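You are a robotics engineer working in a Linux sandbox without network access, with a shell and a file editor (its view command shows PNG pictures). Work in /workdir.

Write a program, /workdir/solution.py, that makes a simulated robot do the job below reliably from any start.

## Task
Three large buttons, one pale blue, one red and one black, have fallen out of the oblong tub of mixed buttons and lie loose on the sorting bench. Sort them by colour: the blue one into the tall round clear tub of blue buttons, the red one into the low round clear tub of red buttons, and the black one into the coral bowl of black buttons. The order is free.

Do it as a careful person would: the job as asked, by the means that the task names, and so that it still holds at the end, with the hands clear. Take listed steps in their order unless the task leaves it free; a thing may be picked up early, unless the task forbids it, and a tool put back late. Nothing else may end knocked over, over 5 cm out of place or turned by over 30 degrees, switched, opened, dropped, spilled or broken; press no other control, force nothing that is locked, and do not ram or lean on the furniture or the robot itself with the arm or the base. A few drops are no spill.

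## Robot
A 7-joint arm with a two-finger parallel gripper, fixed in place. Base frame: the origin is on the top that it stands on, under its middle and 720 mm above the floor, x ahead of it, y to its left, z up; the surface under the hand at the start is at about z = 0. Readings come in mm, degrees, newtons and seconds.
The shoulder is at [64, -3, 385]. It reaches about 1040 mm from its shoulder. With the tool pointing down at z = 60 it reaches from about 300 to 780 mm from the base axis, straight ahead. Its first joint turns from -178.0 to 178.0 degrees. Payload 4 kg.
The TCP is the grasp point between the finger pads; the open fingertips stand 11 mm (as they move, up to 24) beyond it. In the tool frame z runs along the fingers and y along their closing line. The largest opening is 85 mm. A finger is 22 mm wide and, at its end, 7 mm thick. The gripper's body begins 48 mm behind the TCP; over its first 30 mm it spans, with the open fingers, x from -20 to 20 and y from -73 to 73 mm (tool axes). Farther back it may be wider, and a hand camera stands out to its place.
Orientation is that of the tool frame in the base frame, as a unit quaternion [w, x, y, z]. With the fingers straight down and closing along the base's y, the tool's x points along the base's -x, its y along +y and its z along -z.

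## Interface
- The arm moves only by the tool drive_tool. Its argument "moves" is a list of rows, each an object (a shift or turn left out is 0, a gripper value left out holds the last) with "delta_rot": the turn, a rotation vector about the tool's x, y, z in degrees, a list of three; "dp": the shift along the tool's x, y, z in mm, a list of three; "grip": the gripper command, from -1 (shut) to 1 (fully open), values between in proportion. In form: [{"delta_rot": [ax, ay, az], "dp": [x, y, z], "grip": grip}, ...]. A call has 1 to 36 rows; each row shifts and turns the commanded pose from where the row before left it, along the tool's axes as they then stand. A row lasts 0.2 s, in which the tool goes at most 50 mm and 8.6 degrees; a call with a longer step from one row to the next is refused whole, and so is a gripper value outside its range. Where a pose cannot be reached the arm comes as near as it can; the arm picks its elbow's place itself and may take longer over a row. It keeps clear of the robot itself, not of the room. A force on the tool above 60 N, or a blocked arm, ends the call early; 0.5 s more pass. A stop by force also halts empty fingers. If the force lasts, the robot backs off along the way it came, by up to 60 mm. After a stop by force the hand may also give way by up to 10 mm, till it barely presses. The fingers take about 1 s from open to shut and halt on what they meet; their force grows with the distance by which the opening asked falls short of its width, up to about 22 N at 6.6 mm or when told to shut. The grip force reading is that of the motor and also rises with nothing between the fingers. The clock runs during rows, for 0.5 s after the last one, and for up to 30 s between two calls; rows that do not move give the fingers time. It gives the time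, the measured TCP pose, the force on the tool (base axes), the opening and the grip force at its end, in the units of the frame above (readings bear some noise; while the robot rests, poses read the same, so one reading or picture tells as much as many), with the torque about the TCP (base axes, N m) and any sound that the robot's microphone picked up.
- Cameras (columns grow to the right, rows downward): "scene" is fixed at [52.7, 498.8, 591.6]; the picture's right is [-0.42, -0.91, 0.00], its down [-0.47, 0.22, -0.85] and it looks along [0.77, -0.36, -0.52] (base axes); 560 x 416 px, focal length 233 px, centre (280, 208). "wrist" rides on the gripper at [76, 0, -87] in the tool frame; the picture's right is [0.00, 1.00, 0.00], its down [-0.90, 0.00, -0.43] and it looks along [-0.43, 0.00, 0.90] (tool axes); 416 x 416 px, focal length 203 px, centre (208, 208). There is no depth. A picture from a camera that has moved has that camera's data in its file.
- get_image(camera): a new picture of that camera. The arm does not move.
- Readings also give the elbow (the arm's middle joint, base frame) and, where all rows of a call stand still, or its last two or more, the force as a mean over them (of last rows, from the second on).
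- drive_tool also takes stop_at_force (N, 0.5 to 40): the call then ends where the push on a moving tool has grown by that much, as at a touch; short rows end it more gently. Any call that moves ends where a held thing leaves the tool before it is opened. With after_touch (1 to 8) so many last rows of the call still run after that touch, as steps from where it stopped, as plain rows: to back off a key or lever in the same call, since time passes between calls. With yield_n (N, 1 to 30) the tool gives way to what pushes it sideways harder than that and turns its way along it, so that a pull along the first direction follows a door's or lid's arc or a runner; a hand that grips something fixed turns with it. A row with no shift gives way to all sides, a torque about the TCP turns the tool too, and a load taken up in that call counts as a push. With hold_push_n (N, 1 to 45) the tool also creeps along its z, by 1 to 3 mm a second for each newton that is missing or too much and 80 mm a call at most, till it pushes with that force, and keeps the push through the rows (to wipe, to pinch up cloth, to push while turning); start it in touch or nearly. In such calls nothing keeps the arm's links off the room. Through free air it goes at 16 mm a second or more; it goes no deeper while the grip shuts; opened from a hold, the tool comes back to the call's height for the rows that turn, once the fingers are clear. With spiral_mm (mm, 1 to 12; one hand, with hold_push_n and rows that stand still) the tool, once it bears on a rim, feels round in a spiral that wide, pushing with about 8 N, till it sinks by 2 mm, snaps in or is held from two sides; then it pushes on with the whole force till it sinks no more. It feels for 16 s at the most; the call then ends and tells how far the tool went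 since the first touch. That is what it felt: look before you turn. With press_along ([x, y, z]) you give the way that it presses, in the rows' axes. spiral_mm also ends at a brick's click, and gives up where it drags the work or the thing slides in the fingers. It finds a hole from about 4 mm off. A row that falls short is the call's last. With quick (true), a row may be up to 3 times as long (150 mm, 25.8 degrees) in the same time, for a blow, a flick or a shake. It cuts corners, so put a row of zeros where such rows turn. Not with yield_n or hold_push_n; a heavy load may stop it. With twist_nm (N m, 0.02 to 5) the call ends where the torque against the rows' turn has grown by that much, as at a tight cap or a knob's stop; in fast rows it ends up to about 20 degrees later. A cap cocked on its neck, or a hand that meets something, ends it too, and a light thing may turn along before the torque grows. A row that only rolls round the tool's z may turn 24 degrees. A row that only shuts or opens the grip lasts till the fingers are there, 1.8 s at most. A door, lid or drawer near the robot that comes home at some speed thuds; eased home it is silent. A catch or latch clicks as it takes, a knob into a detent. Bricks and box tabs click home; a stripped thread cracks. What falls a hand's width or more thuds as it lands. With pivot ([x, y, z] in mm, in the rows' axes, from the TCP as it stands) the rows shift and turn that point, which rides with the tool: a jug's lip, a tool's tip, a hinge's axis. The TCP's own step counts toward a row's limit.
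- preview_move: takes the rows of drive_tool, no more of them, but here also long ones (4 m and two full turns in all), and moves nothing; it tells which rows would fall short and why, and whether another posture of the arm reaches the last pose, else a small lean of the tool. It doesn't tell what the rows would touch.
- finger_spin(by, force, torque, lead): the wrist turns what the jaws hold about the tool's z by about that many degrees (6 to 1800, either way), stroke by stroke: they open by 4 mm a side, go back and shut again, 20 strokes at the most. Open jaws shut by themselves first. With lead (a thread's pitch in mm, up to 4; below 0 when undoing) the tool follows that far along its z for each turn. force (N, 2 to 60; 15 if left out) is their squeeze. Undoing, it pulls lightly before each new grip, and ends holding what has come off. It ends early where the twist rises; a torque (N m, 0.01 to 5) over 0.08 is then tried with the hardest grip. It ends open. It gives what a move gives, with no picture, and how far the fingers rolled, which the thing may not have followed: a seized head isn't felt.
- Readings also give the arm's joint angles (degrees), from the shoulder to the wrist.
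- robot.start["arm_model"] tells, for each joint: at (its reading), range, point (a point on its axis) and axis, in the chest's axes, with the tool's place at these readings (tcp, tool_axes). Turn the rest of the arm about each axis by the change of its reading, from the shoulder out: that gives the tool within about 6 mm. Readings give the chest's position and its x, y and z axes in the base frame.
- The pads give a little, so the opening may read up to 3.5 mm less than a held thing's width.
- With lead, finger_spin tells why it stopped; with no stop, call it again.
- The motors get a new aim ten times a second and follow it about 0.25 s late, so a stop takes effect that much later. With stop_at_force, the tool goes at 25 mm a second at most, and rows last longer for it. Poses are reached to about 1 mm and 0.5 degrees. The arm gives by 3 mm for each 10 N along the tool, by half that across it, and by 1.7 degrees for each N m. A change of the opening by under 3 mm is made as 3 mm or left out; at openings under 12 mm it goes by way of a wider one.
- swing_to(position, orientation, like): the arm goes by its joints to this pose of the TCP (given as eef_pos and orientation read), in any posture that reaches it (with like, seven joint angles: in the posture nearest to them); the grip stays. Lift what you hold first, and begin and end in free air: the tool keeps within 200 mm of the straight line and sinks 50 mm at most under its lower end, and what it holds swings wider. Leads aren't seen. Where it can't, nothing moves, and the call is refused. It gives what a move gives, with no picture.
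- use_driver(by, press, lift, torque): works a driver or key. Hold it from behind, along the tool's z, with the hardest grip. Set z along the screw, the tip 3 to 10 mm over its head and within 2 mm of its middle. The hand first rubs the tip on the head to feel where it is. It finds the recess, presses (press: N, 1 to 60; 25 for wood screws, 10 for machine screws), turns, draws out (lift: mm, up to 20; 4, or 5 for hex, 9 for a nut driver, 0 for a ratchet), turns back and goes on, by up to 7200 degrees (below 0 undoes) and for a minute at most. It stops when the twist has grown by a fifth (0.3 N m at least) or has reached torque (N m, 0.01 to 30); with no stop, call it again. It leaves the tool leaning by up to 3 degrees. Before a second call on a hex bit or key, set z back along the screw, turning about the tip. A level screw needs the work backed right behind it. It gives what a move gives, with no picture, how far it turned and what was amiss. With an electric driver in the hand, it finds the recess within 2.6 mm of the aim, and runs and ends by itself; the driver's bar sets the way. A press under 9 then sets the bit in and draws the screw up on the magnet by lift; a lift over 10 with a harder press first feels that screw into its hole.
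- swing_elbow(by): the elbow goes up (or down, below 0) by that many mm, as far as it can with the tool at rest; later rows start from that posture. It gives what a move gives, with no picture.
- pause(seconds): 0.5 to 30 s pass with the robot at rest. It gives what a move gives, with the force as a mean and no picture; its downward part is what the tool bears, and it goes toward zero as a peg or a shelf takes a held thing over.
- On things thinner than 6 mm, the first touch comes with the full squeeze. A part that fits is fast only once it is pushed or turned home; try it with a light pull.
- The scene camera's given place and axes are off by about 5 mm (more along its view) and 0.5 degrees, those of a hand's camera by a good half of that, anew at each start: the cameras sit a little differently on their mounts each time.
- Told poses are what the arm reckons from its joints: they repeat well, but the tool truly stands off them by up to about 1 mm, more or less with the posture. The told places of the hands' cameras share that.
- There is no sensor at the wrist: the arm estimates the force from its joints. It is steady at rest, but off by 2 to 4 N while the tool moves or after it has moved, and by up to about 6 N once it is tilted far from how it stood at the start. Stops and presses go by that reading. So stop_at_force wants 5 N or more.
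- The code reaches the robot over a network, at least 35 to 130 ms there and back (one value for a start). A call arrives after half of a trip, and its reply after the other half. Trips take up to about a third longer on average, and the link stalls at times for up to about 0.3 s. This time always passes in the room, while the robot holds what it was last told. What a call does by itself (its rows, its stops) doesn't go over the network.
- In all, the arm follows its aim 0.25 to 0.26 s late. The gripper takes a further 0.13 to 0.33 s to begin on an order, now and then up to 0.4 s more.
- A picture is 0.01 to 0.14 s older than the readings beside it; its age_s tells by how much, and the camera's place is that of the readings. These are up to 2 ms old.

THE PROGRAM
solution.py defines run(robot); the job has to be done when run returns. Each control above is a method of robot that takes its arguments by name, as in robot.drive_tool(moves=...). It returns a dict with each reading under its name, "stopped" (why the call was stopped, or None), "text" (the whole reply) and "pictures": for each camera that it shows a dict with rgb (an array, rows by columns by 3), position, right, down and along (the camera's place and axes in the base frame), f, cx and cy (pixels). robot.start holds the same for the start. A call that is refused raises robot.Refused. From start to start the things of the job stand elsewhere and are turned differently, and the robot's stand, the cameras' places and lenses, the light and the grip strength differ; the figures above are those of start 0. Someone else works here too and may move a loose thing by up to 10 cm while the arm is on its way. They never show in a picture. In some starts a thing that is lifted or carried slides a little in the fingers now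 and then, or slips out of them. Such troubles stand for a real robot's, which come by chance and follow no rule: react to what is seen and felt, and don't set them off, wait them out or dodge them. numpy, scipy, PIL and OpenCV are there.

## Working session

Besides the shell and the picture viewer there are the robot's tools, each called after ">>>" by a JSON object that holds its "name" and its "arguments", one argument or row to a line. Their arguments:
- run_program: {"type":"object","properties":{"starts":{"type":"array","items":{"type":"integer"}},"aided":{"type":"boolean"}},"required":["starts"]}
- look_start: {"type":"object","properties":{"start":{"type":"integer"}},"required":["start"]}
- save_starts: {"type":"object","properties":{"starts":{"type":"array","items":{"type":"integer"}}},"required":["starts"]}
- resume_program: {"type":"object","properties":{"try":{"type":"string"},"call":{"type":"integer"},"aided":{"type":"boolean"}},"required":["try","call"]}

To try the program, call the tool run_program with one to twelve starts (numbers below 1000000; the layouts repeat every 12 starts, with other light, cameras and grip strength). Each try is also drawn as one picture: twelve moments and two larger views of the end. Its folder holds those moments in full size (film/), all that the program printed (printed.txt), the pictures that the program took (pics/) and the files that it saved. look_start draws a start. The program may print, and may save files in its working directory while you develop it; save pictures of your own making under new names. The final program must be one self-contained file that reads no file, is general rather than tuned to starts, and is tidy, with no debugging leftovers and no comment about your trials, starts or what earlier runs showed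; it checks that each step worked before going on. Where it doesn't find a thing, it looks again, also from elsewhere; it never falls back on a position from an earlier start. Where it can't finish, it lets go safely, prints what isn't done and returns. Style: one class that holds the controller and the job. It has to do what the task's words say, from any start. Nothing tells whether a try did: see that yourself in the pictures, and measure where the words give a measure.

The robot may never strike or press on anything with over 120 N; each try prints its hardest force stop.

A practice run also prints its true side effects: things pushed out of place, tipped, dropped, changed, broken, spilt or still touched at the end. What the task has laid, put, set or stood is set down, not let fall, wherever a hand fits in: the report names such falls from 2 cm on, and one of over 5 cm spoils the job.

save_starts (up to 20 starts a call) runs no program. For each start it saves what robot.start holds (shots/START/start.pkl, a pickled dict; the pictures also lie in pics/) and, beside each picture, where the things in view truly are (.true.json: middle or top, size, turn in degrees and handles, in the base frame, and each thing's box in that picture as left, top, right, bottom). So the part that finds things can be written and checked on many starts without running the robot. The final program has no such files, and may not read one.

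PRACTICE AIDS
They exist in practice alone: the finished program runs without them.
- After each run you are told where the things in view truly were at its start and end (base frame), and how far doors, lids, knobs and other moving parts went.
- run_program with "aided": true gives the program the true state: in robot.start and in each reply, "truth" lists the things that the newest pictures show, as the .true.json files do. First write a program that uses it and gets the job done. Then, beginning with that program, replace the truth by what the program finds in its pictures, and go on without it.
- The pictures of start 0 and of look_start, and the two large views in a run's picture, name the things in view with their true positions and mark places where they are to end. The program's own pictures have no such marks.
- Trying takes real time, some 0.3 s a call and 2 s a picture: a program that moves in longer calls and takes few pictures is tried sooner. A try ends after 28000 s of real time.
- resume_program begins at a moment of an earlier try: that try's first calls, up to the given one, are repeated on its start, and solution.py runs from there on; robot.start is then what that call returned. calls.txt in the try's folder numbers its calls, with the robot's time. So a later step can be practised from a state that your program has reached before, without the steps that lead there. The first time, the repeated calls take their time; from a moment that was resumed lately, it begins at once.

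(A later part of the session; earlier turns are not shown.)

```bash
cd /workdir && sed -n 340,700p sorter.py
```

```text
        return discs

    def fit_disc(self, picture, xy, z):
        """Fits a circle to the edge round xy, names its colour and rates it as a button, 0 to 1."""
        spokes, radii = self.spokes(32), np.arange(0, 20.1, 0.5)
        basis = np.column_stack([spokes, np.ones(len(spokes))])
        face, fringe = (radii >= 2) & (radii <= 8), (radii >= 12.5) & (radii <= 14.5)
        for _ in range(3):
            colours, _ = self.sample(picture, xy + spokes[:, None] * radii[:, None], z)
            light = np.exp(colours[..., 2:])
            linear = np.concatenate([colours[..., :2] * light, 0.3 * light], -1)
            around = linear[:, fringe].mean(1) - np.median(linear[:, face], (0, 1))
            change = np.median(around, 0)
            # Spokes that end on something other than the usual ground have no say.
            clear = np.linalg.norm(around - change, axis=1) < 0.7 * np.linalg.norm(change)
            if clear.sum() < 14:
                return None
            slope = ndimage.gaussian_filter1d(linear @ change, 2.0, axis=1, order=1)
            slope = ndimage.gaussian_filter1d(slope, 0.6, axis=0, mode="wrap")
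            edge = radii[np.where((radii >= 6) & (radii <= 14), slope, -np.inf).argmax(1)]
            fit = np.array([0, 0, np.median(edge[clear])])
            for _ in range(6):
                weight = clear / (1 + (edge - basis @ fit) ** 2)
                fit = np.linalg.lstsq(basis * weight[:, None], edge * weight, rcond=None)[0]
            xy = xy + np.clip(fit[:2], -4, 4)
        ground = np.median(colours[clear][:, radii >= 13], (0, 1))
        colour = self.name_colour(colours[:, face].reshape(-1, 3), ground)
        if colour is None:
            return None
        roundness = np.sum(clear * np.exp(-(edge - basis @ fit) ** 2)) / max(clear.sum(), 22)
        misfit = max(abs(fit[2] - BUTTON_RADIUS - 0.2) - 1.0, 0.0)
        return SimpleNamespace(picture=picture, xy=xy, z=z, colour=colour, ground=ground,
                               quality=roundness ** 2 * np.exp(-misfit ** 2))

    @staticmethod
    def name_colour(face, ground):
        """A black button may glint and a blue one wash out, so their darkest parts decide."""
        blue, red, light = np.median(face, 0)
        darkest = np.percentile(face[:, 2], 20)
        if red > 0.35 and blue > 0.02:
            return "red"
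        if darkest < 4.65 and -0.1 < red < 0.2 and -0.1 < blue < 0.33:
            return "black"
        washed_out = darkest > 4.85 and red < 0.03 and light > ground[2] + 0.3
        if -0.05 < blue < 0.35 and darkest > 4.4 and (red < -0.08 or washed_out):
            return "blue"
        return None

    def novelty(self, disc, z):
        """Marks down what looks like a fallen button but showed there, at height z, from the first."""
        def contrast(picture, xy, height):
            colours, seen = self.sample(picture, xy + self.spokes(16) * np.c_[[3, 6, 15, 17]][:, None], height)
            return (colours[:2].mean((0, 1)) - np.median(colours[2:], (0, 1))) / CONTRAST, seen.all()

        xy = self.on_ray(disc, z)
        picks = self.picked_up(disc.colour)
        if not picks or np.linalg.norm(xy - picks[0].xy) < 20:
            return 1.0
        now, _ = contrast(disc.picture, disc.xy, disc.z)
        earlier = [contrast(picture, xy, z) for picture in self.first_pictures]
        shares = [then @ now / (now @ now) for then, seen in earlier if seen]
        if not shares:
            return 0.5
        return 0.3 if np.median(shares) > 0.4 else 1.0

    def put_away(self, disc):
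        """Whether a disc lies among the buttons of its own tub or of the mixed one."""
        for key in (disc.colour, "mixed"):
            if key in self.tubs:
                tub = self.tubs[key]
                z = self.level + tub.fill + BUTTON_THICKNESS
                if self.beyond_wall(tub, np.append(self.on_ray(disc, z), z))[0] < 4:
                    return True
        return False

    # ------------------------------------------------------------------ seeing tubs

    def find_heaps(self, picture, step=3.0):
        """For each tub, where its buttons seem to lie: (likelihood, place, angle)."""
        xy, colours, seen = self.top_view(picture, self.level + 25, step)
        blue, red, light = np.moveaxis(colours, -1, 0)

        def share(mask, inner, outer):
            n = int(outer / step)
            r = np.hypot(*np.mgrid[-n:n + 1, -n:n + 1]) * step
            ring = ((r >= inner) & (r <= outer)).astype(np.float32)
            covered, known = (cv2.filter2D(m.astype(np.float32), -1, ring / ring.sum(),
                                           borderType=cv2.BORDER_CONSTANT) for m in (mask & seen, seen))
            return covered / np.maximum(known, 0.75)

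        crimson = (red > 0.4) & (blue > 0.03)
        coral = (red > 0.4) & (blue > -0.18) & (blue < 0.02)
        pale_blue = (blue - red > 0.16) & (blue < 0.35) & (light > 4.55)
        dark = (light < 4.2) & (blue < 0.35) & (red < 0.3)
        scores = {"blue": np.minimum(1.4 * share(pale_blue, 0, 33), 1) - 4 * share(pale_blue, 48, 62),
                  "red": share(crimson, 0, 42) - share(crimson | coral, 62, 72),
                  "black": np.minimum(share(dark, 0, 32), 1.3 * share(coral, 58, 80))}
        heaps = {}
        for key, score in scores.items():
            score = cv2.GaussianBlur(score.astype(np.float32), (0, 0), 2)
            peaks = (score == ndimage.maximum_filter(score, 25)) & (score > 0.45)
            heaps[key] = [(likelihood, place, 0.0) for likelihood, place in zip(score[peaks], xy[peaks])]

        # The mixed heap is a wide, darkish patch that is speckled with red all over.
        darkish = (light < np.percentile(light[seen], 90) - 0.55) & (blue < 0.4) & ~coral
        reds = share(crimson, 0, 36)
        patch = ndimage.binary_fill_holes((share(darkish, 0, 12) > 0.55) & seen & (reds > 0.03) & (reds < 0.55))
        labels, count = ndimage.label(ndimage.binary_opening(patch, np.ones((3, 3)), iterations=7))
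        heaps["mixed"] = []
        for label in range(1, count + 1):
            points = xy[labels == label].astype(np.float32)
            centre, sides, angle = cv2.minAreaRect(points)
            likelihood = np.exp(-((max(sides) - 220) / 90) ** 2 - ((min(sides) - 160) / 70) ** 2)
            if likelihood > 0.25:
                heaps["mixed"].append((likelihood, np.array(centre), angle + 90 * (sides[0] < sides[1])))
        return heaps

    def fit_rim(self, picture, key, xy, angle, slack=36):
        """Lays a tub's rim, near xy, where most edges of the picture run along it."""
        tub = SimpleNamespace(**TUBS[key], picture=picture, quality=0.0)
        tub.z = self.level + tub.height + BUTTON_THICKNESS
        half = int(np.hypot(*tub.core) + tub.radius) + slack + 10
        colours, seen = self.sample(picture, self.grid(xy, half, 1.0), tub.z)
        gx, gy = np.gradient(cv2.GaussianBlur(colours, (0, 0), 1.0), axis=(0, 1))
        strength = (np.sqrt((gx ** 2 + gy ** 2).sum(-1)) + 0.004) ** 2
        xx, yy, cross = ((g * seen[..., None]).sum(-1) / strength for g in (gx * gx, gy * gy, gx * gy))
        unseen = np.float32(0.2) * ~seen
        oblong = any(tub.core)
        astray = 0.08 * (self.grid((0, 0), slack, 1.0) ** 2).sum(-1) / slack ** 2
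        for turn in angle + (np.arange(-10, 10.1, 2) if oblong else np.zeros(1)):
            for grown in range(-4, 5, 2 if oblong else 1):
                votes = 0.0
                points, normals = self.outline(tub.core, tub.radius + grown, turn)
                for (i, j), (c, s) in zip(np.round(points + half).astype(int), normals.tolist()):
                    cut = np.s_[i - slack:i + slack + 1, j - slack:j + slack + 1]
                    votes = votes + (c * c * xx[cut] + s * s * yy[cut] + 2 * c * s * cross[cut]) ** 2 + unseen[cut]
                votes = cv2.GaussianBlur(votes / len(points), (0, 0), 0.8) - astray
                if votes.max() > tub.quality:
                    tub.quality, tub.angle = float(votes.max()), turn
                    tub.xy = xy + np.unravel_index(votes.argmax(), votes.shape) - slack
        return tub

    def outline(self, core, radius, angle, count=90):
        """Points round a rounded rectangle, and the outward directions there."""
        points = self.spokes(count) * (np.array(core) + radius) * 1.2
        nearest = np.clip(points, -np.array(core), core)
        normals = (points - nearest) / np.linalg.norm(points - nearest, axis=1, keepdims=True)
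        c, s = self.unit(angle)
        turn = np.array([[c, s], [-s, c]])
        return (nearest + radius * normals) @ turn, normals @ turn

    def find_tub(self, picture, key, heaps):
        """The likeliest tub of a kind in a picture: a heap of its buttons with a rim round it."""
        best = None
        for likelihood, xy, angle in sorted(heaps[key], key=lambda heap: -heap[0])[:3]:
            heap = SimpleNamespace(picture=picture, xy=xy, z=self.level + 25)
            tub = self.fit_rim(picture, key, self.on_ray(heap, self.level + TUBS[key]["fill"] + 4), angle)
            tub.quality = (tub.quality - 0.27) * likelihood
            if tub.quality > (best.quality if best else 0.0):
                best = tub
        return best

    def note_tubs(self, picture):
        """Keeps for each tub the clearest and closest view, unless it has since been moved."""
        heaps = self.find_heaps(picture)
        for key in TUBS:
            tub, known = self.find_tub(picture, key, heaps), self.tubs.get(key)
            if tub is None:
                continue
            tub.trust = tub.quality / np.linalg.norm(np.append(tub.xy, tub.z) - picture["position"])
            if (known is None or tub.trust > known.trust
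                    or (tub.quality > 0.08 and np.linalg.norm(tub.xy - known.xy) > 35)):
                self.tubs[key] = tub

    def study(self):
        """Takes a picture and notes the tubs and the loose discs in it."""
        picture = self.look()
        self.note_tubs(picture)
        self.sightings += self.find_discs(picture)

    # ------------------------------------------------------------------ planning

    def hand_points(self):
        """Points on the hand's outside, in tool axes."""
        heights = np.arange(0, HAND[-1, 0], 9.0)
        halves = np.stack([np.interp(heights, HAND[:, 0], HAND[:, k]) for k in (1, 2)], -1)
        ring = [(x, y) for x in (-1, 0, 1) for y in np.linspace(-1, 1, 5) if x or abs(y) == 1]
        return np.array([(x * hx, y * hy, TIP - h) for h, (hx, hy) in zip(heights, halves)
                         for x, y in ring] + CAMERA_CORNERS)

    def plan_views(self, point, failed):
        """A place to hover and two rolls, far apart, from which no tub hides a point."""
        rolls = np.arange(-150.0, 151.0, 15.0)
        apart = np.abs((rolls[:, None] - rolls + 180) % 360 - 180)
        pair_cost = np.where(apart < 30, np.inf, (180 - apart) / 6 + np.abs(rolls[:, None] + rolls) / 300)
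        home = self.tub_around(point - [0, 0, BUTTON_THICKNESS])
        plans = []
        for shift in (np.zeros(2), *(45 * self.spokes(8))):
            xy = point[:2] + shift
            tcp, heading, tilt = self.pose_over(xy, HOVER_HEIGHT, 0.0, self.level + HOVER_HEIGHT - point[2])
            rays = tcp - point + [self.rotation(heading + roll, tilt).apply(self.camera_place) for roll in rolls]
            cost = sum((25.0 * (np.abs(rolls - roll) < 25) for roll in failed), np.zeros(len(rolls)))
            for key, tub in self.tubs.items():
                at_rim = point[:2] + rays[:, :2] / rays[:, 2:] * max(tub.z - point[2], 0)
                cost += np.clip(22 - self.beyond_rim(tub, at_rim) * (-1 if key == home else 1), 0, None)
            cost = cost[:, None] + cost + pair_cost + np.linalg.norm(shift) / 5
            plans.append((cost.min(), xy, rolls[list(np.unravel_index(cost.argmin(), cost.shape))]))
        return min(plans, key=lambda plan: plan[0])[1:]

    def plan_grasp(self, button, failed):
        """The pose that sets the fingertips on level ground either side of a button, clear of tubs.

        The hand may roll, lean about its closing line, and take the button off the pads' middle.
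        Only the fingertips may brush a tub, at its foot, where it slides and does not tip.
        """
        azimuth = self.azimuth(button.xy)
        hand = self.hand_points()
        give = 8.0 * (hand[:, 2] > TIP - 12)
        pads = np.array([(x, side * y) for x in np.linspace(-PAD - 2, PAD + 2, 14)
                         for y in (13, 16, 19, 22, 25) for side in (-1, 1)])
        underside = np.append(button.xy, button.z - BUTTON_THICKNESS)
        home = self.tub_around(underside)
        near = [(tub, -1 if key == home else 1) for key, tub in self.tubs.items()
                if self.beyond_rim(tub, button.xy) < 180]
        offsets = np.arange(-8.5, 8.6, 0.5)
        best_cost, best = np.inf, None
        for roll in np.arange(-155.0, 156.0, 5.0):
            ahead = self.unit(azimuth + roll)
            across = np.array([-ahead[1], ahead[0]])
            spots = (pads[:, 0] - offsets[:, None])[..., None] * ahead + pads[:, 1:] * across
            rough = 0.0
            for view in button.views:
                colours, _ = self.sample(view.picture, view.xy + spots, view.z)
                rough += (np.linalg.norm((colours - view.ground) / CONTRAST, axis=-1) > 2.0).mean(1)
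            habit = sum(60 * max(ahead @ self.unit(heading), -ahead @ self.unit(heading)) ** 8 for heading in failed)
            for lean in range(-36, 37, 6):
                tool = self.rotation(azimuth + roll, lean * ahead)
                x_axis, _, finger_axis = tool.as_matrix().T
                sine = np.sin(np.radians(lean))
                gap = PAD * abs(sine) + offsets * sine      # under the pads' ends, at the button
                tcps = underside - offsets[:, None] * x_axis - TIP * finger_axis
                tcps[:, 2] += gap
                usable = (gap < 1.5) & self.in_easy_reach(tcps, finger_axis)
                if not usable.any():
                    continue
                points = tcps[usable, None] + tool.apply(hand)
                room = np.full(len(offsets), 12.0)
                for tub, side in near:
                    beyond, over = self.beyond_wall(tub, points)
                    room[usable] = np.minimum(room[usable], (np.maximum(side * beyond, over) + give).min(1))
                cost = (120 * np.sqrt(rough) + 0.5 * (12 - room) ** 2 + 8 * gap ** 2 + 0.08 * offsets ** 2
                        + 20 * (offsets / 9) ** 8 + abs(lean) / 2 + habit + abs(roll - self.roll) / 100)
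                cost[~usable | (room < -4)] = np.inf
                if cost.min() < best_cost:
                    best_cost, best = cost.min(), (tcps[cost.argmin()], azimuth + roll, lean * ahead)
        return best

    def map_clutter(self, step=5.0):
        """Over the bench: the share of the ground nearby that is not bare mat, bare board or a tub."""
        xy, z = self.grid(self.shoulder, WORK_RANGE[1], step), self.level + BUTTON_THICKNESS
        bare = known = 0
        for picture in self.first_pictures:
            colours, seen = self.sample(picture, xy, z)
            blue, red, light = np.moveaxis(colours, -1, 0)
            board = ((np.hypot(blue, red) < 0.06) & (light > np.percentile(light[seen], 90) - 0.6)
                     & (np.abs(light - ndimage.median_filter(light, 7)) < 0.08))
            mat = (blue > 0.35) & (red < 0.1)
            sights = SimpleNamespace(picture=picture, xy=xy, z=z)
            for tub in self.tubs.values():
                for height in ((z + tub.z) / 2, tub.z):
                    seen &= self.beyond_rim(tub, self.on_ray(sights, height)) > 8
            bare, known = bare + (seen & (board | mat)), known + seen
        clutter = 1 - bare / np.maximum(known, 1)
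        for tub in self.tubs.values():
            clutter[self.beyond_rim(tub, xy) < 10] = 0.0
        return xy[::2, ::2], ndimage.gaussian_filter(clutter, 18 / step)[::2, ::2]

    def plan_route(self, colour):
        """A short way to a button's tub, off the other tubs and over ground that is bare and in reach.

        Returns its points and the clutter at each.
        """
        xy, clutter = self.map_clutter()
        reach = self.outreach(xy)
        beyond = {key: self.beyond_rim(tub, xy) for key, tub in self.tubs.items()}
        nearest = np.min(list(beyond.values()), 0)
        others = np.min([far for key, far in beyond.items() if key != colour], 0, initial=500.0)
        risk = (np.interp(nearest, (15, 65, 100, 160), (12, 1, 1, 5)) + np.interp(others, (0, 25, 60), (60, 15, 0))
                + np.interp(reach, (110, 170, 240, 700, 800, 820), (25, 6, 0, 0, 8, 1000))
                + clutter * (30 if colour == "black" else 10)       # most clutter is dark
                + 1000 * (xy[..., 0] < self.shoulder[0] + 125))
        index = np.arange(risk.size).reshape(risk.shape)
        risk, points = risk.ravel(), xy.reshape(-1, 2)
        a = np.tile(index[2:-2, 2:-2].ravel(), 8)
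        b = np.concatenate([np.roll(index, hop, (0, 1))[2:-2, 2:-2].ravel() for hop in
                            ((1, 0), (0, 1), (1, 1), (1, -1), (2, 1), (2, -1), (1, 2), (1, -2))])
        costs = (risk[a] + risk[b]) * np.linalg.norm(points[a] - points[b], axis=1)
        start, goal = (np.linalg.norm(points - end, axis=1).argmin()
                       for end in (self.fingertips[:2], self.tubs[colour].xy))
        _, toward = dijkstra(sparse.csr_matrix((costs, (a, b)), (risk.size,) * 2), directed=False,
                             indices=goal, return_predecessors=True)
        path = [start]
        while toward[path[-1]] >= 0:
            path.append(toward[path[-1]])
        route = ndimage.gaussian_filter1d(points[path], 1.0, axis=0, mode="nearest")
        route[0] = self.fingertips[:2]
        along = np.cumsum(np.linalg.norm(np.diff(route, axis=0, prepend=route[:1]), axis=1))
        marks = np.linspace(0, along[-1], int(along[-1] / 24) + 2)
        x, y, clutter = (np.interp(marks, along, values) for values in (*route.T, clutter.ravel()[path]))
        return np.column_stack([x, y]), clutter

    def free_height(self, xy, roll, clutter):
        """How low the hand may pass over xy, clear of the tubs and of what else may stand there."""
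        tcp, heading, tilt = self.pose_over(xy, LOW_HEIGHT, roll, aim=TIP)
        points = tcp + self.rotation(heading, tilt).apply(self.hand_points())
        lift = np.interp(clutter, (0.25, 0.55), (0, 45))
        for tub in self.tubs.values():
            close = self.beyond_rim(tub, points[:, :2]) < 16
            lift = np.max(tub.z + 14 - points[close, 2], initial=lift)
        return LOW_HEIGHT + lift

    # ------------------------------------------------------------------ finding things

    def pinpoint(self, xy, z, find):
        """Hovers over a thing and looks at it from two sides, opposite ones if it can, so that the
        camera's errors cancel. Follows it if it lies elsewhere; None if it is not there."""
        held = self.holding
        failed = []
        for _ in range(5):
            place, rolls = self.plan_views(np.append(xy, z), failed)
            rolls = sorted(rolls, key=lambda roll: abs(roll - self.roll))
            drop = self.level + HOVER_HEIGHT - z
            if np.linalg.norm(self.pose_over(place, HOVER_HEIGHT, 0.0, drop)[0] - self.position) > 4:
                self.travel(place, HOVER_HEIGHT, rolls[0], drop)
            views = []
            for roll in rolls:
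                self.roll_to(roll)
                if held and not self.holding:
                    return None
                view = find(self.look(), xy)
                if view is None:
                    failed.append(roll)
                    continue
                views.append(view)
                if np.linalg.norm(view.xy - xy) > 25:
                    break
            if not views and len(failed) > 2:
                return None
            if len(views) == 2 and np.linalg.norm(views[1].xy - xy) <= 25:
                point, miss = self.triangulate(*views)
                if miss < (6 if self.picks else 20):
                    return SimpleNamespace(xy=point[:2], z=point[2], views=views)
                failed += rolls
            xy = views[-1].xy if views else xy
        return None

    def places_round(self, near):
        """Places and rolls to look from: over a point, then from all sides in toward it."""
        places = [(near, 60.0), (near, -120.0)]
        for heading in np.arange(0.0, 360.0, 72.0):
            xy = near + 110 * self.unit(heading)
```

```bash
cd /workdir && sed -n 700,1100p sorter.py
```

```text
            xy = near + 110 * self.unit(heading)
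            places.append((xy, np.clip((heading - self.azimuth(xy) + 180) % 360 - 180, -150, 150)))
        return [(self.polar(np.clip(self.outreach(xy), 190, 740), self.azimuth(xy)), roll) for xy, roll in places]

    def bench_places(self, near):
        """Places and rolls to look from, over the whole bench, the nearest to `near` first."""
        places = [self.polar(reach, azimuth) for reach in (330, 600) for azimuth in range(-60, 61, 24)]
        return [(place, 0.0) for place in sorted(places, key=lambda place: np.linalg.norm(place - near))]

    def likeliest(self, discs, colour, near, radius, least):
        """The best disc of a colour within a radius of a place, the nearer ones preferred."""
        discs = [d for d in discs if d.colour == colour and d.quality > least
                 and np.linalg.norm(d.xy - near) < radius
                 and all(np.linalg.norm(d.xy - place) > 18 for place in self.ruled_out)]
        return max(discs, default=None, key=lambda d: d.quality * np.exp(-np.linalg.norm(d.xy - near) / 300))

    def inspect(self, colour, xy, least):
        """The button at or near xy, if a close look bears it out."""
        def find(picture, expected):
            discs = self.find_discs(picture)
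            return (self.likeliest(discs, colour, expected, 25, least / 2)
                    or self.likeliest(discs, colour, expected, 160, CLEAR))

        button = self.pinpoint(xy, self.level + BUTTON_THICKNESS, find)
        if button is None:
            return None
        # One that has dropped may have landed on something.
        plausible = -8 < button.z - self.level < (36 if self.picked_up(colour) else 18)
        if not self.picks:      # until the first touch, the heights seen are only rough
            plausible = abs(button.z - self.level) < 35
            button.z = self.level + BUTTON_THICKNESS
            button.xy = np.mean([view.xy for view in button.views], 0)
        button.colour = colour
        button.quality = np.mean([view.quality * self.novelty(view, button.z) for view in button.views])
        print(f"{colour} disc at {np.append(button.xy, button.z).round().astype(int)}, quality {button.quality:.2f}")
        if not plausible or button.quality <= DOUBTFUL:
            self.ruled_out.append(button.xy)
        elif button.quality <= least:
            self.sightings.append(SimpleNamespace(**{**vars(button.views[0]), "quality": button.quality}))
        else:
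            return button
        return None

    def find_button(self, colour, near, everywhere):
        """Looks round a place and then, if asked, over the whole bench; clear discs come first."""
        stages = [(self.places_round(near), 500, CLEAR)]
        if self.picked_up(colour):
            stages = [(self.places_round(near), 250, CLEAR), ([], 200, DOUBTFUL)]
        if everywhere:
            stages += [(self.bench_places(near), np.inf, CLEAR), ([], np.inf, DOUBTFUL)]
        for places, radius, least in stages:
            for place, roll in [(None, None)] + places:
                if place is not None:
                    self.travel(place, SEARCH_HEIGHT, roll)
                    self.open_to(FULL_OPENING)
                    self.study()
                for _ in range(4):
                    disc = self.likeliest([d for d in self.sightings if not self.put_away(d)],
                                          colour, near, radius, least)
                    if disc is None:
                        break
                    self.sightings = [d for d in self.sightings if np.linalg.norm(d.xy - disc.xy) > 20]
                    button = self.inspect(colour, disc.xy, least)
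                    if button:
                        return button
        return None

    def tub_near(self, picture, colour, expected):
        heaps = [heap for heap in self.find_heaps(picture)[colour] if np.linalg.norm(heap[1] - expected) < 150]
        return self.find_tub(picture, colour, {colour: heaps})

    def locate_tub(self, colour):
        """Finds the exact middle of a button's tub, looking round for it if it has gone."""
        held, near = self.holding, self.tubs[colour].xy
        for place, roll in [(None, None)] + self.places_round(near) + self.bench_places(near):
            if held and not self.holding:
                break
            if place is not None:
                self.tubs[colour].trust = 0.0
                self.travel(place, SEARCH_HEIGHT, roll)
                self.note_tubs(self.look())
            tub = self.tubs[colour]
            fix = tub.trust and self.pinpoint(tub.xy, tub.z, lambda picture, xy: self.tub_near(picture, colour, xy))
            if fix:
                tub.xy, tub.trust = fix.xy, np.inf
                return True
        return False

    def tub_unmoved(self, colour):
        """Whether one look shows a tub where it was located."""
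        tub = self.tubs[colour]
        seen = self.tub_near(self.look(), colour, tub.xy)
        print("CHECK", colour, seen and (seen.xy - tub.xy).round(1), seen and round(seen.quality, 2))
        return tub.trust == np.inf and seen is not None and np.linalg.norm(seen.xy - tub.xy) < 10

    # ------------------------------------------------------------------ the job

    def pick(self, button, failed):
        """Feels for the ground beside a button and grips it by its edge.

        The heading of a grip that misses is added to `failed`, so that the next one differs.
        """
        for view in button.views:
            self.note_tubs(view.picture)
        grasp = self.plan_grasp(button, failed)
        if grasp is None:
            print("there is no room for the hand at that button")
            return False
        tcp, heading, tilt = grasp
        failed.append(heading)
        over = tcp + [0, 0, 8 if self.picks else 18]
        self.open_to(PICK_OPENING)
        self.move(self.backed_out((over, heading, tilt), self.level + HOVER_HEIGHT))
        # A heap is no firm ground, so there the fingers stop at the height that was seen.
        on_heap = self.tub_around(np.append(button.xy, button.z)) is not None
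        if not self.feel_down((over, heading, tilt), step=5.0, force=9):
            touched = self.feel_down((tcp - [0, 0, 1 if on_heap else 20], heading, tilt), step=1.8, force=6)
            ground = button.z - BUTTON_THICKNESS + self.position[2] - tcp[2]
            if touched or on_heap:
                self.open_to(0)
        if not self.holding:
            print(f"the grip found no button (opening {self.reading['opening']:.1f})")
            self.open_to(PICK_OPENING)
            self.withdraw()
            return False
        if not self.picks:
            self.calibrate(button.views, np.append(button.xy, ground + BUTTON_THICKNESS))
        print(f"gripped on ground at {ground:.1f}, opening {self.reading['opening']:.1f}")
        self.picks.append(SimpleNamespace(colour=button.colour, xy=button.xy, ground=ground, pose=grasp))
        return True

    def carry(self, colour):
        """Lifts the held button and takes it over its tub, low where it can, so that it can't fall far."""
        self.withdraw(self.free_height(self.fingertips[:2], self.roll, 0.0))
        if not self.holding:
            return
        route, clutter = self.plan_route(colour)
        plans = []
        for end in np.unique(np.clip(self.roll + np.arange(-120, 121, 60), -135, 135)):
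            rolls = np.linspace(self.roll, end, len(route))
            heights = [self.free_height(*station) for station in zip(route, rolls, clutter)]
            heights[0] = max(heights[0], self.position[2] - self.level)
            heights = ndimage.maximum_filter1d(heights, 3)
            plans.append((heights.sum() + abs(end - self.roll) / 4, heights, rolls))
        _, heights, rolls = min(plans, key=lambda plan: plan[0])
        self.move(*(self.pose_over(*station, aim=TIP) for station in zip(route, heights, rolls)), step=30.0)

    def set_down(self, tub):
        """Lowers the held button onto those in a tub and lets go; False if it did not get there."""
        height = BUTTON_THICKNESS + tub.fill + TIP
        tcp, heading, tilt = self.pose_over(tub.xy, height, self.roll, aim=TIP)
        over = tcp + [0, 0, 14]
        self.move(self.backed_out((over, heading, tilt), self.position[2]))
        if self.holding and self.move((over, heading, tilt), step=5.0, stop_at_force=9):
            self.move((tcp, heading, tilt), step=2.0, stop_at_force=6)
        arrived = self.holding and self.position[2] < over[2] + 2
        if arrived:
            print(f"let go in the {tub.name} at {self.position.round(1)}")
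            self.open_to(PICK_OPENING - 2)
        return arrived

    def deliver(self, colour):
        """Takes the held button to its tub. Returns whether it was set down there."""
        self.carry(colour)
        for attempt in range(3):
            located = self.holding and ((attempt == 0 and self.tub_unmoved(colour)) or self.locate_tub(colour))
            if not located:
                break
            if self.set_down(self.tubs[colour]):
                return True
        return False

    def put_back(self):
        """Lays the held button where it was picked up."""
        tcp, heading, tilt = self.picks[-1].pose
        self.travel(tcp[:2], HOVER_HEIGHT, heading - self.azimuth(tcp))
        self.move(self.backed_out((tcp, heading, tilt), self.level + HOVER_HEIGHT))
        self.move((tcp - [0, 0, 20], heading, tilt), step=3.5, stop_at_force=6)
        self.open_to(PICK_OPENING)
        self.withdraw()

    def sort(self, colour):
        """Gets one button into its tub. Returns what is amiss, or None."""
        if colour not in self.tubs or not self.locate_tub(colour):
            return f"the {TUBS[colour]['name']} was not found"
        near = self.whereabouts()
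        over_tub, misses, failed = False, 0, []
        for _ in range(20):
            button = self.find_button(colour, near, everywhere=not over_tub)
            if button is None:
                return None if over_tub else "it was not found"
            near, over_tub = button.xy, False
            if not self.pick(button, failed):
                misses += 1
                if misses % (5 if button.quality > CLEAR else 2):
                    self.sightings.append(button.views[0])
                else:
                    self.ruled_out.append(button.xy)
                continue
            delivered = self.deliver(colour)
            if self.holding:
                self.put_back()
                return f"it could not be set down in the {TUBS[colour]['name']}"
            near = self.position[:2]
            self.sightings = [d for d in self.sightings if d.colour != colour]
            self.ruled_out, misses, failed = [], 0, []
            if delivered and self.still_under_hand(colour, near):
                return None
            print(f"the {colour} button left the fingers at {self.position.round()}; looking for it")
            over_tub = self.beyond_rim(self.tubs[colour], near) < 10
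        return "it could not be picked up and kept hold of"

    def whereabouts(self):
        """Where loose buttons are to be expected: by the others, or by the tub they fell from."""
        places = [pick.xy for pick in self.picks[:1]]
        if "mixed" in self.tubs:
            places.append(self.tubs["mixed"].xy)
        return np.mean(places, 0) if places else self.polar(450.0, 0.0)

    def still_under_hand(self, colour, released_at):
        """Looks from above whether the tub stands round the place where the button was let go."""
        self.withdraw()
        self.open_to(FULL_OPENING)
        self.overlook(self.azimuth(released_at))
        self.study()
        tub = self.tubs[colour]
        return self.beyond_rim(tub, released_at) < -tub.taper

    def survey(self):
        """Looks over the bench from above, and closer where a tub has not shown."""
        side = np.copysign(1.0, self.position[1])
        self.open_to(FULL_OPENING)
        for azimuth in (38.0 * side, 0.0, -38.0 * side):
            self.overlook(azimuth)
            self.first_pictures.append(self.look())
        for azimuth in (-35.0 * side, 35.0 * side):
            self.travel(self.polar(330.0, azimuth), SURVEY_HEIGHT - 40, 0.0)
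            self.first_pictures.append(self.look())
        self.balance_white(self.first_pictures)
        for picture in self.first_pictures:
            self.note_tubs(picture)
        self.sightings = [disc for picture in self.first_pictures for disc in self.find_discs(picture)]
        for place, roll in self.bench_places(self.whereabouts()):
            if len(self.tubs) == len(TUBS):
                break
            self.travel(place, SEARCH_HEIGHT, roll)
            self.study()
        for tub in self.tubs.values():
            print(f"{tub.name} at {tub.xy.round()}")

    def run(self):
        amiss = dict.fromkeys(COLOURS, "the job was broken off")
        try:
            self.survey()
            for colour in COLOURS:
                amiss[colour] = self.sort(colour)
        except self.robot.Refused as refusal:
            print(f"the robot refused a move: {refusal}")
            if self.holding and self.picks:
                self.put_back()
        self.withdraw()
        for colour, reason in amiss.items():
            print(f"{colour} button: " + (f"NOT DONE, {reason}" if reason else f"in the {TUBS[colour]['name']}"))


def run(robot):
    ButtonSorter(robot).run()
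```

```bash
cd /workdir && cp solution.py dev/sorter_run017.py && cp sorter.py solution.py && python3 -c "import ast;ast.parse(open('solution.py').read())" && echo ok
```

```text
ok
```

>>> {"name": "run_program", "arguments": {
  "starts": [10,34]
}}

```text
start 10: the program ran to its end; ended at 285 s after 139 calls; force stops 0; side effects: none; picture: runs/018_start10/film.png
truly, at the start (base frame, mm): extra large blue button middle [509.0, 371.0, 2.0], turned -37.0 degrees; tall clear tub middle [677.0, 28.0, 53.0], turned -135.0 degrees; low clear tub middle [581.0, -90.0, 30.0], turned -135.0 degrees; coral bowl middle [462.0, -194.0, 43.0], turned -135.0 degrees; small clear bag middle [625.0, -193.0, 7.0]; lilac paper scrap middle [650.0, -141.0, 4.0], its own corners [[654.0, -132.0, 4.0], [640.0, -140.0, 4.0], [646.0, -150.0, 4.0], [660.0, -142.0, 4.0]], 100% lying open; pale grey paper scrap middle [694.0, -173.0, 4.0], its own corners [[690.0, -165.0, 4.0], [686.0, -179.0, 4.0], [698.0, -182.0, 4.0], [701.0, -168.0, 4.0]], 100% lying open; cut-out letter middle [574.0, -299.0, 6.0], its own corners [[586.0, -280.0, 7.0], [557.0, -286.0, 4.0], [563.0, -318.0, 4.0], [592.0, -312.0, 7.0]], 100% lying open; oblong clear tub middle [453.0, 30.0, 34.0], turned -137.0 degrees; black roll tail middle [739.0, -275.0, 40.0], its own corners [[731.0, -254.0, 50.0], [764.0, -263.0, 6.0], [761.0, -252.0, 28.0], [721.0, -258.0, 73.0]], 19% lying open; white sticker roll middle [694.0, -288.0, 17.0], turned -135.0 degrees; letter backing sheet middle [509.0, -328.0, 5.0], its own corners [[564.0, -289.0, 5.0], [443.0, -318.0, 4.0], [454.0, -366.0, 4.0], [576.0, -338.0, 5.0]], 100% lying open; black sticker roll middle [744.0, -263.0, 17.0],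 turned -135.0 degrees; brown roll tail middle [796.0, -214.0, 40.0], its own corners [[799.0, -248.0, 6.0], [771.0, -212.0, 50.0], [770.0, -202.0, 73.0], [790.0, -253.0, 29.0]], 20% lying open; torn-off sticker strip middle [688.0, -347.0, 18.0], its own corners [[681.0, -337.0, 4.0], [767.0, -315.0, 4.0], [767.0, -315.0, 31.0], [681.0, -337.0, 31.0]], 15% lying open; brown sticker roll middle [781.0, -228.0, 18.0], turned -115.0 degrees
truly, at the end (base frame, mm): extra large blue button middle [715.0, 19.0, 15.0], turned -123.0 degrees; tall clear tub middle [677.0, 28.0, 53.0], turned -135.0 degrees; extra large red button middle [617.0, -107.0, 13.0], turned -113.0 degrees; low clear tub middle [581.0, -90.0, 30.0], turned -135.0 degrees; extra large black button middle [461.0, -191.0, 31.0], turned 158.0 degrees; coral bowl middle [462.0, -194.0, 43.0], turned -135.0 degrees; cut-out letter middle [574.0, -299.0, 6.0], its own corners [[586.0, -280.0, 7.0], [557.0, -286.0, 4.0], [563.0, -318.0, 4.0], [592.0, -312.0, 7.0]], 100% lying open; letter backing sheet middle [509.0, -328.0, 5.0], its own corners [[564.0, -289.0, 5.0], [443.0, -318.0, 4.0], [454.0, -366.0, 4.0], [576.0, -338.0, 5.0]], 100% lying open; small clear bag middle [625.0, -193.0, 7.0]; lilac paper scrap middle [650.0, -141.0, 4.0], its own corners [[654.0, -132.0, 4.0], [640.0, -140.0, 4.0], [646.0, -150.0, 4.0], [660.0, -142.0, 4.0]], 100% lying open; white sticker roll middle [694.0, -288.0, 17.0], turned -135.0 degrees; black roll tail middle [739.0, -275.0, 40.0], its own corners [[731.0, -254.0, 50.0], [764.0, -263.0, 6.0], [761.0, -252.0, 28.0], [721.0, -258.0, 73.0]], 19% lying open; pale grey paper scrap middle [694.0, -173.0, 4.0], its own corners [[690.0, -165.0, 4.0], [686.0, -179.0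, 4.0], [698.0, -182.0, 4.0], [701.0, -168.0, 4.0]], 100% lying open; torn-off sticker strip middle [688.0, -347.0, 18.0], its own corners [[681.0, -337.0, 4.0], [767.0, -315.0, 4.0], [767.0, -315.0, 31.0], [681.0, -337.0, 31.0]], 15% lying open; oblong clear tub middle [453.0, 30.0, 34.0], turned -137.0 degrees; cut-out transfer middle [292.0, -165.0, 5.0], its own corners [[290.0, -129.0, 4.0], [256.0, -164.0, 6.0], [306.0, -188.0, 4.0], [314.0, -179.0, 4.0]], 100% lying open
truly, parts that move: spiral notebook cover turns from 0 (shut) to 178 (open) degrees: -0 at the start, -0 to -0 on the way, -0 at the end; large catalogue cover turns from 0 (shut) to 178 (open) degrees: -0 at the start, -0 to -0 on the way, -0 at the end; small catalogue cover turns from 0 (shut) to 178 (open) degrees: -0 at the start, -0 to -0 on the way, -0 at the end
tall tub at [679.  29.]
low tub at [583. -88.]
coral bowl at [ 461. -195.]
oblong tub at [451.  36.]
blue disc at [509 370   4], quality 0.94
gripped on ground at -0.1, opening 19.1
the blue button left the fingers at [512. 297.  61.]; looking for it
blue disc at [495 318   5], quality 0.91
gripped on ground at -0.2, opening 19.1
CHECK blue [ 0.9 -1.2] 0.22
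the blue button left the fingers at [678.  28. 101.]; looking for it
red disc at [379 235   4], quality 0.87
gripped on ground at -0.2, opening 19.1
the red button left the fingers at [ 346. -303.   61.]; looking for it
red disc at [ 326 -278    8], quality 0.97
gripped on ground at 4.7, opening 19.5
CHECK red [ 0.  -1.1] 0.17
the red button left the fingers at [580. -91.  91.]; looking for it
black disc at [465 233   3], quality 0.86
gripped on ground at -0.1, opening 19.9
CHECK black [2.3 0.3] 0.34
let go in the coral bowl at [ 460.3 -193.    52.7]
blue button: in the tall tub
red button: in the low tub
black button: in the coral bowl

start 34: the program ran to its end; ended at 322 s after 166 calls; force stops 1, the hardest at 60 N; side effects: none; picture: runs/018_start34/film.png
truly, at the start (base frame, mm): extra large blue button middle [509.0, 371.0, 2.0], turned -37.0 degrees; tall clear tub middle [677.0, 28.0, 53.0], turned -135.0 degrees; extra large red button middle [379.0, 235.0, 2.0], turned -9.0 degrees; low clear tub middle [581.0, -91.0, 30.0], turned -135.0 degrees; extra large black button middle [465.0, 233.0, 2.0], turned 92.0 degrees; coral bowl middle [462.0, -194.0, 43.0], turned -135.0 degrees; peach lid middle [651.0, 238.0, 12.0], turned -135.0 degrees; oblong clear tub middle [453.0, 30.0, 34.0], turned -137.0 degrees
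truly, at the end (base frame, mm): extra large blue button middle [679.0, 28.0, 14.0], turned -74.0 degrees; tall clear tub middle [677.0, 28.0, 53.0], turned -135.0 degrees; extra large red button middle [590.0, -94.0, 13.0], turned 75.0 degrees; low clear tub middle [581.0, -91.0, 30.0], turned -135.0 degrees; extra large black button middle [462.0, -194.0, 31.0], turned 32.0 degrees; coral bowl middle [462.0, -194.0, 43.0], turned -135.0 degrees; cut-out letter middle [574.0, -299.0, 6.0], its own corners [[586.0, -280.0, 7.0], [557.0, -286.0, 4.0], [563.0, -318.0, 4.0], [592.0, -312.0, 7.0]], 100% lying open; letter backing sheet middle [509.0, -328.0, 5.0], its own corners [[564.0, -290.0, 5.0], [443.0, -318.0, 4.0], [454.0, -366.0, 4.0], [576.0, -338.0, 5.0]], 100% lying open; small clear bag middle [625.0, -193.0, 7.0]; lilac paper scrap middle [650.0, -141.0, 4.0], its own corners [[654.0, -132.0, 4.0], [640.0, -140.0, 4.0], [646.0, -150.0, 4.0], [660.0, -142.0, 4.0]], 100% lying open; white sticker roll middle [694.0, -288.0, 17.0], turned -135.0 degrees; black roll tail middle [739.0, -275.0, 40.0], its own corners [[731.0, -255.0, 50.0], [764.0, -263.0, 6.0], [761.0, -252.0, 28.0], [721.0, -258.0, 73.0]], 19% lying open; pale grey paper scrap middle [694.0, -174.0, 4.0], its own corners [[690.0, -165.0, 4.0], [686.0, -179.0, 4.0], [698.0, -182.0, 4.0], [701.0, -168.0, 4.0]], 100% lying open; torn-off sticker strip middle [687.0, -347.0, 18.0], its own corners [[681.0, -337.0, 4.0], [767.0, -315.0, 4.0], [767.0, -315.0, 31.0], [681.0, -337.0, 31.0]], 15% lying open; oblong clear tub middle [453.0, 30.0, 34.0], turned -137.0 degrees; cut-out transfer middle [292.0, -166.0, 5.0], its own corners [[290.0, -129.0, 4.0], [256.0, -164.0, 6.0], [306.0, -188.0, 4.0],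 [314.0, -179.0, 4.0]], 100% lying open
truly, parts that move: spiral notebook cover turns from 0 (shut) to 178 (open) degrees: -0 at the start, -0 to -0 on the way, -0 at the end; large catalogue cover turns from 0 (shut) to 178 (open) degrees: -0 at the start, -0 to -0 on the way, -0 at the end
tall tub at [678.  23.]
low tub at [582. -95.]
oblong tub at [457.  28.]
coral bowl at [ 456. -198.]
blue disc at [510 370   4], quality 1.00
gripped on ground at -0.6, opening 19.2
the blue button left the fingers at [542. 233.  59.]; looking for it
blue disc at [533 289   2], quality 1.00
gripped on ground at -0.2, opening 20.0
CHECK blue [ 0.5 -0.5] 0.21
let go in the tall tub at [678.4  27.6  38.8]
red disc at [380 234   3], quality 0.94
gripped on ground at -0.2, opening 19.2
the red button left the fingers at [245.   8.  60.]; looking for it
red disc at [167  13   3], quality 0.99
gripped on ground at -0.2, opening 19.2
the red button left the fingers at [184.  13.  58.]; looking for it
red disc at [164  -1   4], quality 0.99
gripped on ground at 0.0, opening 19.6
the red button left the fingers at [167.   3.  28.]; looking for it
red disc at [154  -4   3], quality 0.99
gripped on ground at -0.2, opening 19.6
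the red button left the fingers at [170.  14.  59.]; looking for it
red disc at [164 -31   4], quality 0.99
gripped on ground at -0.1, opening 19.6
CHECK red [1.6 0.7] 0.11
let go in the low tub at [580.7 -91.6  40.2]
black disc at [466 233   3], quality 0.90
gripped on ground at -0.3, opening 20.0
CHECK black [1.2 3.1] 0.32
let go in the coral bowl at [ 460.7 -194.    52.3]
blue button: in the tall tub
red button: in the low tub
black button: in the coral bowl
```

```bash
cd /workdir && ls runs | tail -4 && cmp sorter.py solution.py && cat runs/018_start34/calls.txt | cut -c1-200 | head -180
```

```text
017_start35
017_start4
018_start10
018_start34
1 7.6 s swing_to
2 7.7 s get_image
3 10.2 s swing_to
4 10.3 s get_image
5 12.7 s swing_to
6 12.8 s get_image
7 14.4 s drive_tool
8 14.4 s get_image
9 17.8 s drive_tool
10 17.9 s get_image
11 24.9 s drive_tool
12 25.0 s get_image
13 28.9 s drive_tool
14 29.0 s get_image
15 31.6 s drive_tool
16 31.7 s get_image
17 34.8 s drive_tool
18 34.9 s get_image
19 36.8 s drive_tool
20 37.6 s drive_tool
21 42.6 s drive_tool
22 45.9 s drive_tool
23 47.2 s drive_tool
24 48.6 s drive_tool
25 49.5 s drive_tool
26 52.4 s drive_tool
27 53.6 s drive_tool
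28 55.0 s drive_tool
29 57.1 s drive_tool
30 57.2 s get_image
31 59.3 s drive_tool
32 59.4 s get_image
33 62.4 s drive_tool
34 62.5 s get_image
35 64.6 s drive_tool
36 65.4 s drive_tool
37 70.8 s drive_tool
38 73.0 s drive_tool
39 74.3 s drive_tool
40 75.7 s drive_tool
41 76.5 s drive_tool
42 81.2 s drive_tool
43 81.2 s get_image
44 82.1 s drive_tool
45 86.3 s drive_tool
46 88.5 s drive_tool
47 89.6 s drive_tool
48 91.0 s drive_tool
49 92.8 s drive_tool
50 94.2 s drive_tool
51 98.4 s swing_to
52 98.5 s get_image
53 102.2 s drive_tool
54 102.3 s get_image
55 105.4 s drive_tool
56 105.5 s get_image
57 108.5 s drive_tool
58 108.6 s get_image
59 111.7 s drive_tool
60 111.8 s get_image
61 114.0 s drive_tool
62 114.8 s drive_tool
63 120.2 s drive_tool
64 122.0 s drive_tool
65 123.3 s drive_tool
66 124.7 s drive_tool
67 125.4 s drive_tool
68 129.6 s drive_tool
69 131.0 s drive_tool
70 132.8 s drive_tool
71 134.7 s drive_tool
72 134.8 s get_image
73 137.3 s drive_tool
74 137.4 s get_image
75 140.3 s drive_tool
76 140.3 s get_image
77 142.2 s drive_tool
78 145.2 s drive_tool
79 151.0 s drive_tool
80 152.9 s drive_tool
81 154.1 s drive_tool
82 155.5 s drive_tool
83 156.3 s drive_tool
84 157.5 s drive_tool
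85 160.5 s drive_tool
86 162.7 s drive_tool
87 162.7 s get_image
88 165.2 s drive_tool
89 165.2 s get_image
90 168.3 s drive_tool
91 168.4 s get_image
92 170.4 s drive_tool
93 172.8 s drive_tool
94 178.8 s drive_tool
95 180.6 s drive_tool
96 181.7 s drive_tool
97 183.1 s drive_tool
98 183.8 s drive_tool
99 185.4 s drive_tool
100 191.6 s drive_tool
101 193.8 s drive_tool
102 193.8 s get_image
103 196.1 s drive_tool
104 196.2 s get_image
105 199.2 s drive_tool
106 199.2 s get_image
107 201.3 s drive_tool
108 203.5 s drive_tool
109 209.5 s drive_tool
110 211.2 s drive_tool
111 212.3 s drive_tool
112 213.7 s drive_tool
113 214.8 s drive_tool
114 216.0 s drive_tool
115 222.4 s drive_tool
116 224.4 s drive_tool
117 224.5 s get_image
118 226.4 s drive_tool
119 226.5 s get_image
120 229.4 s drive_tool
121 229.5 s get_image
122 231.6 s drive_tool
123 234.5 s drive_tool
124 240.3 s drive_tool
125 242.2 s drive_tool
126 243.4 s drive_tool
127 244.9 s drive_tool
128 246.3 s drive_tool
129 255.4 s drive_tool
130 257.2 s drive_tool
131 257.2 s get_image
132 258.1 s drive_tool
133 260.3 s drive_tool
134 262.3 s drive_tool
135 263.4 s drive_tool
136 264.7 s drive_tool
137 266.5 s drive_tool
138 267.9 s drive_tool
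139 270.8 s swing_to
140 270.9 s get_image
141 274.9 s drive_tool
142 275.0 s get_image
143 278.1 s drive_tool
144 278.1 s get_image
145 281.2 s drive_tool
146 281.3 s get_image
147 284.3 s drive_tool
148 284.4 s get_image
149 286.5 s drive_tool
150 287.3 s drive_tool
151 292.7 s drive_tool
152 294.6 s drive_tool
153 295.9 s drive_tool
154 297.3 s drive_tool
155 298.1 s drive_tool
156 306.4 s drive_tool
157 306.5 s get_image
158 307.3 s drive_tool
159 310.1 s drive_tool
160 312.1 s drive_tool
161 313.3 s drive_tool
162 314.6 s drive_tool
163 316.2 s drive_tool
164 317.6 s drive_tool
165 321.8 s swing_to
166 321.8 s get_image
```

View /workdir/runs/018_start34/film.png

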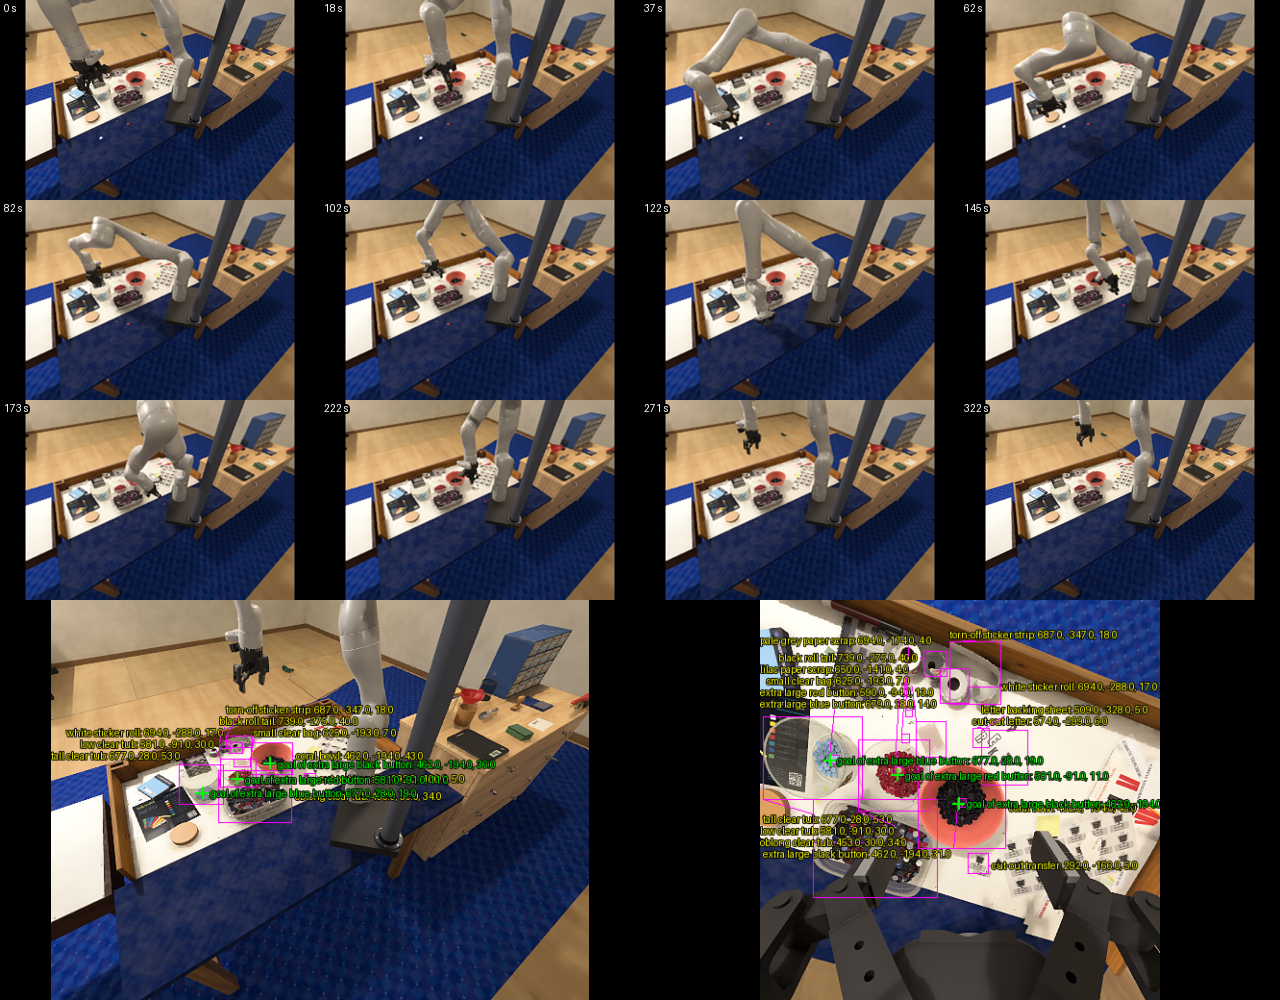

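```bash
cd /workdir && cat dev/mk.py && cat dev/x5.py && ls runs/018_start34 runs/018_start34/film && head -c 600 runs/018_start34/calls.txt >/dev/null
```

```text
import sys
s=open('/workdir/sorter.py').read()
s=s[:s.index('def run(robot):\n    Button')]
open('/workdir/solution.py','w').write(s+open(sys.argv[1]).read())
class X(ButtonSorter):
    def drive(s,rows,**o):
        ok=super().drive(rows,**o); t=s.reading['text']
        if not ok or 'short' in t: print('  >',len(rows),o,s.position.round(),np.round(s.reading['joint angles']),t[:t.find('time_s')][:260].replace('\n',' '))
        return ok
    def run(s):
        s.tubs={k:SimpleNamespace(**TUBS[k],xy=np.array(p,float),angle=-137.,z=TUBS[k]['height']+4) for k,p in dict(blue=(607,28),red=(510,-90),black=(391,-194),mixed=(382,30)).items()}
        s.picks=[SimpleNamespace(colour='red',xy=np.zeros(2),ground=0.)]
        print('at',s.pose,np.round(s.reading['joint angles']))
        failed=[]
        for k in range(2):
            b=SimpleNamespace(xy=np.array([144.,-36]),z=4,views=[],colour='red')
            g=s.plan_grasp(b,failed); print('grasp',g[0].round(),'roll',round(g[1]-s.azimuth(b.xy)),'tilt',g[2].round())
            s.pick(b,failed)
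            s.travel(b.xy,HOVER_HEIGHT,0.,146.)
        # reach map by preview
        s.travel(s.polar(250,0),HOVER_HEIGHT,0.)
        for r in (70,90,110,130,160,200):
            out=[]
            for roll in (0,45,90,135):
                ok=[]
                for lean in range(0,-43,-6):
                    tool=s.rotation(roll,lean*s.unit(0.)); tcp=np.append(s.polar(r,0.),0)-tool.apply([0,0,TIP])
                    p,h,t=s.pose; cur=s.rotation(h,t)
                    rep=s.robot.preview_move(moves=[{'dp':cur.inv().apply(tcp-p).tolist(),'delta_rot':(cur.inv()*tool).as_rotvec(degrees=True).tolist()}])['text']
                    if r==90 and roll==0 and lean in (0,-36): print(rep[:400])
                    ok.append('.' if 'short' in rep and 'no row' not in rep.lower() else '#')
                out.append(''.join(ok))
            print(r,out)
def run(robot): X(robot).run()
runs/018_start34:
calls.txt
film
film.png
pics
printed.txt
solution.py

runs/018_start34/film:
00_0s.png
01_18s.png
02_37s.png
03_62s.png
04_82s.png
05_102s.png
06_122s.png
07_145s.png
08_173s.png
09_222s.png
10_271s.png
11_322s.png
```

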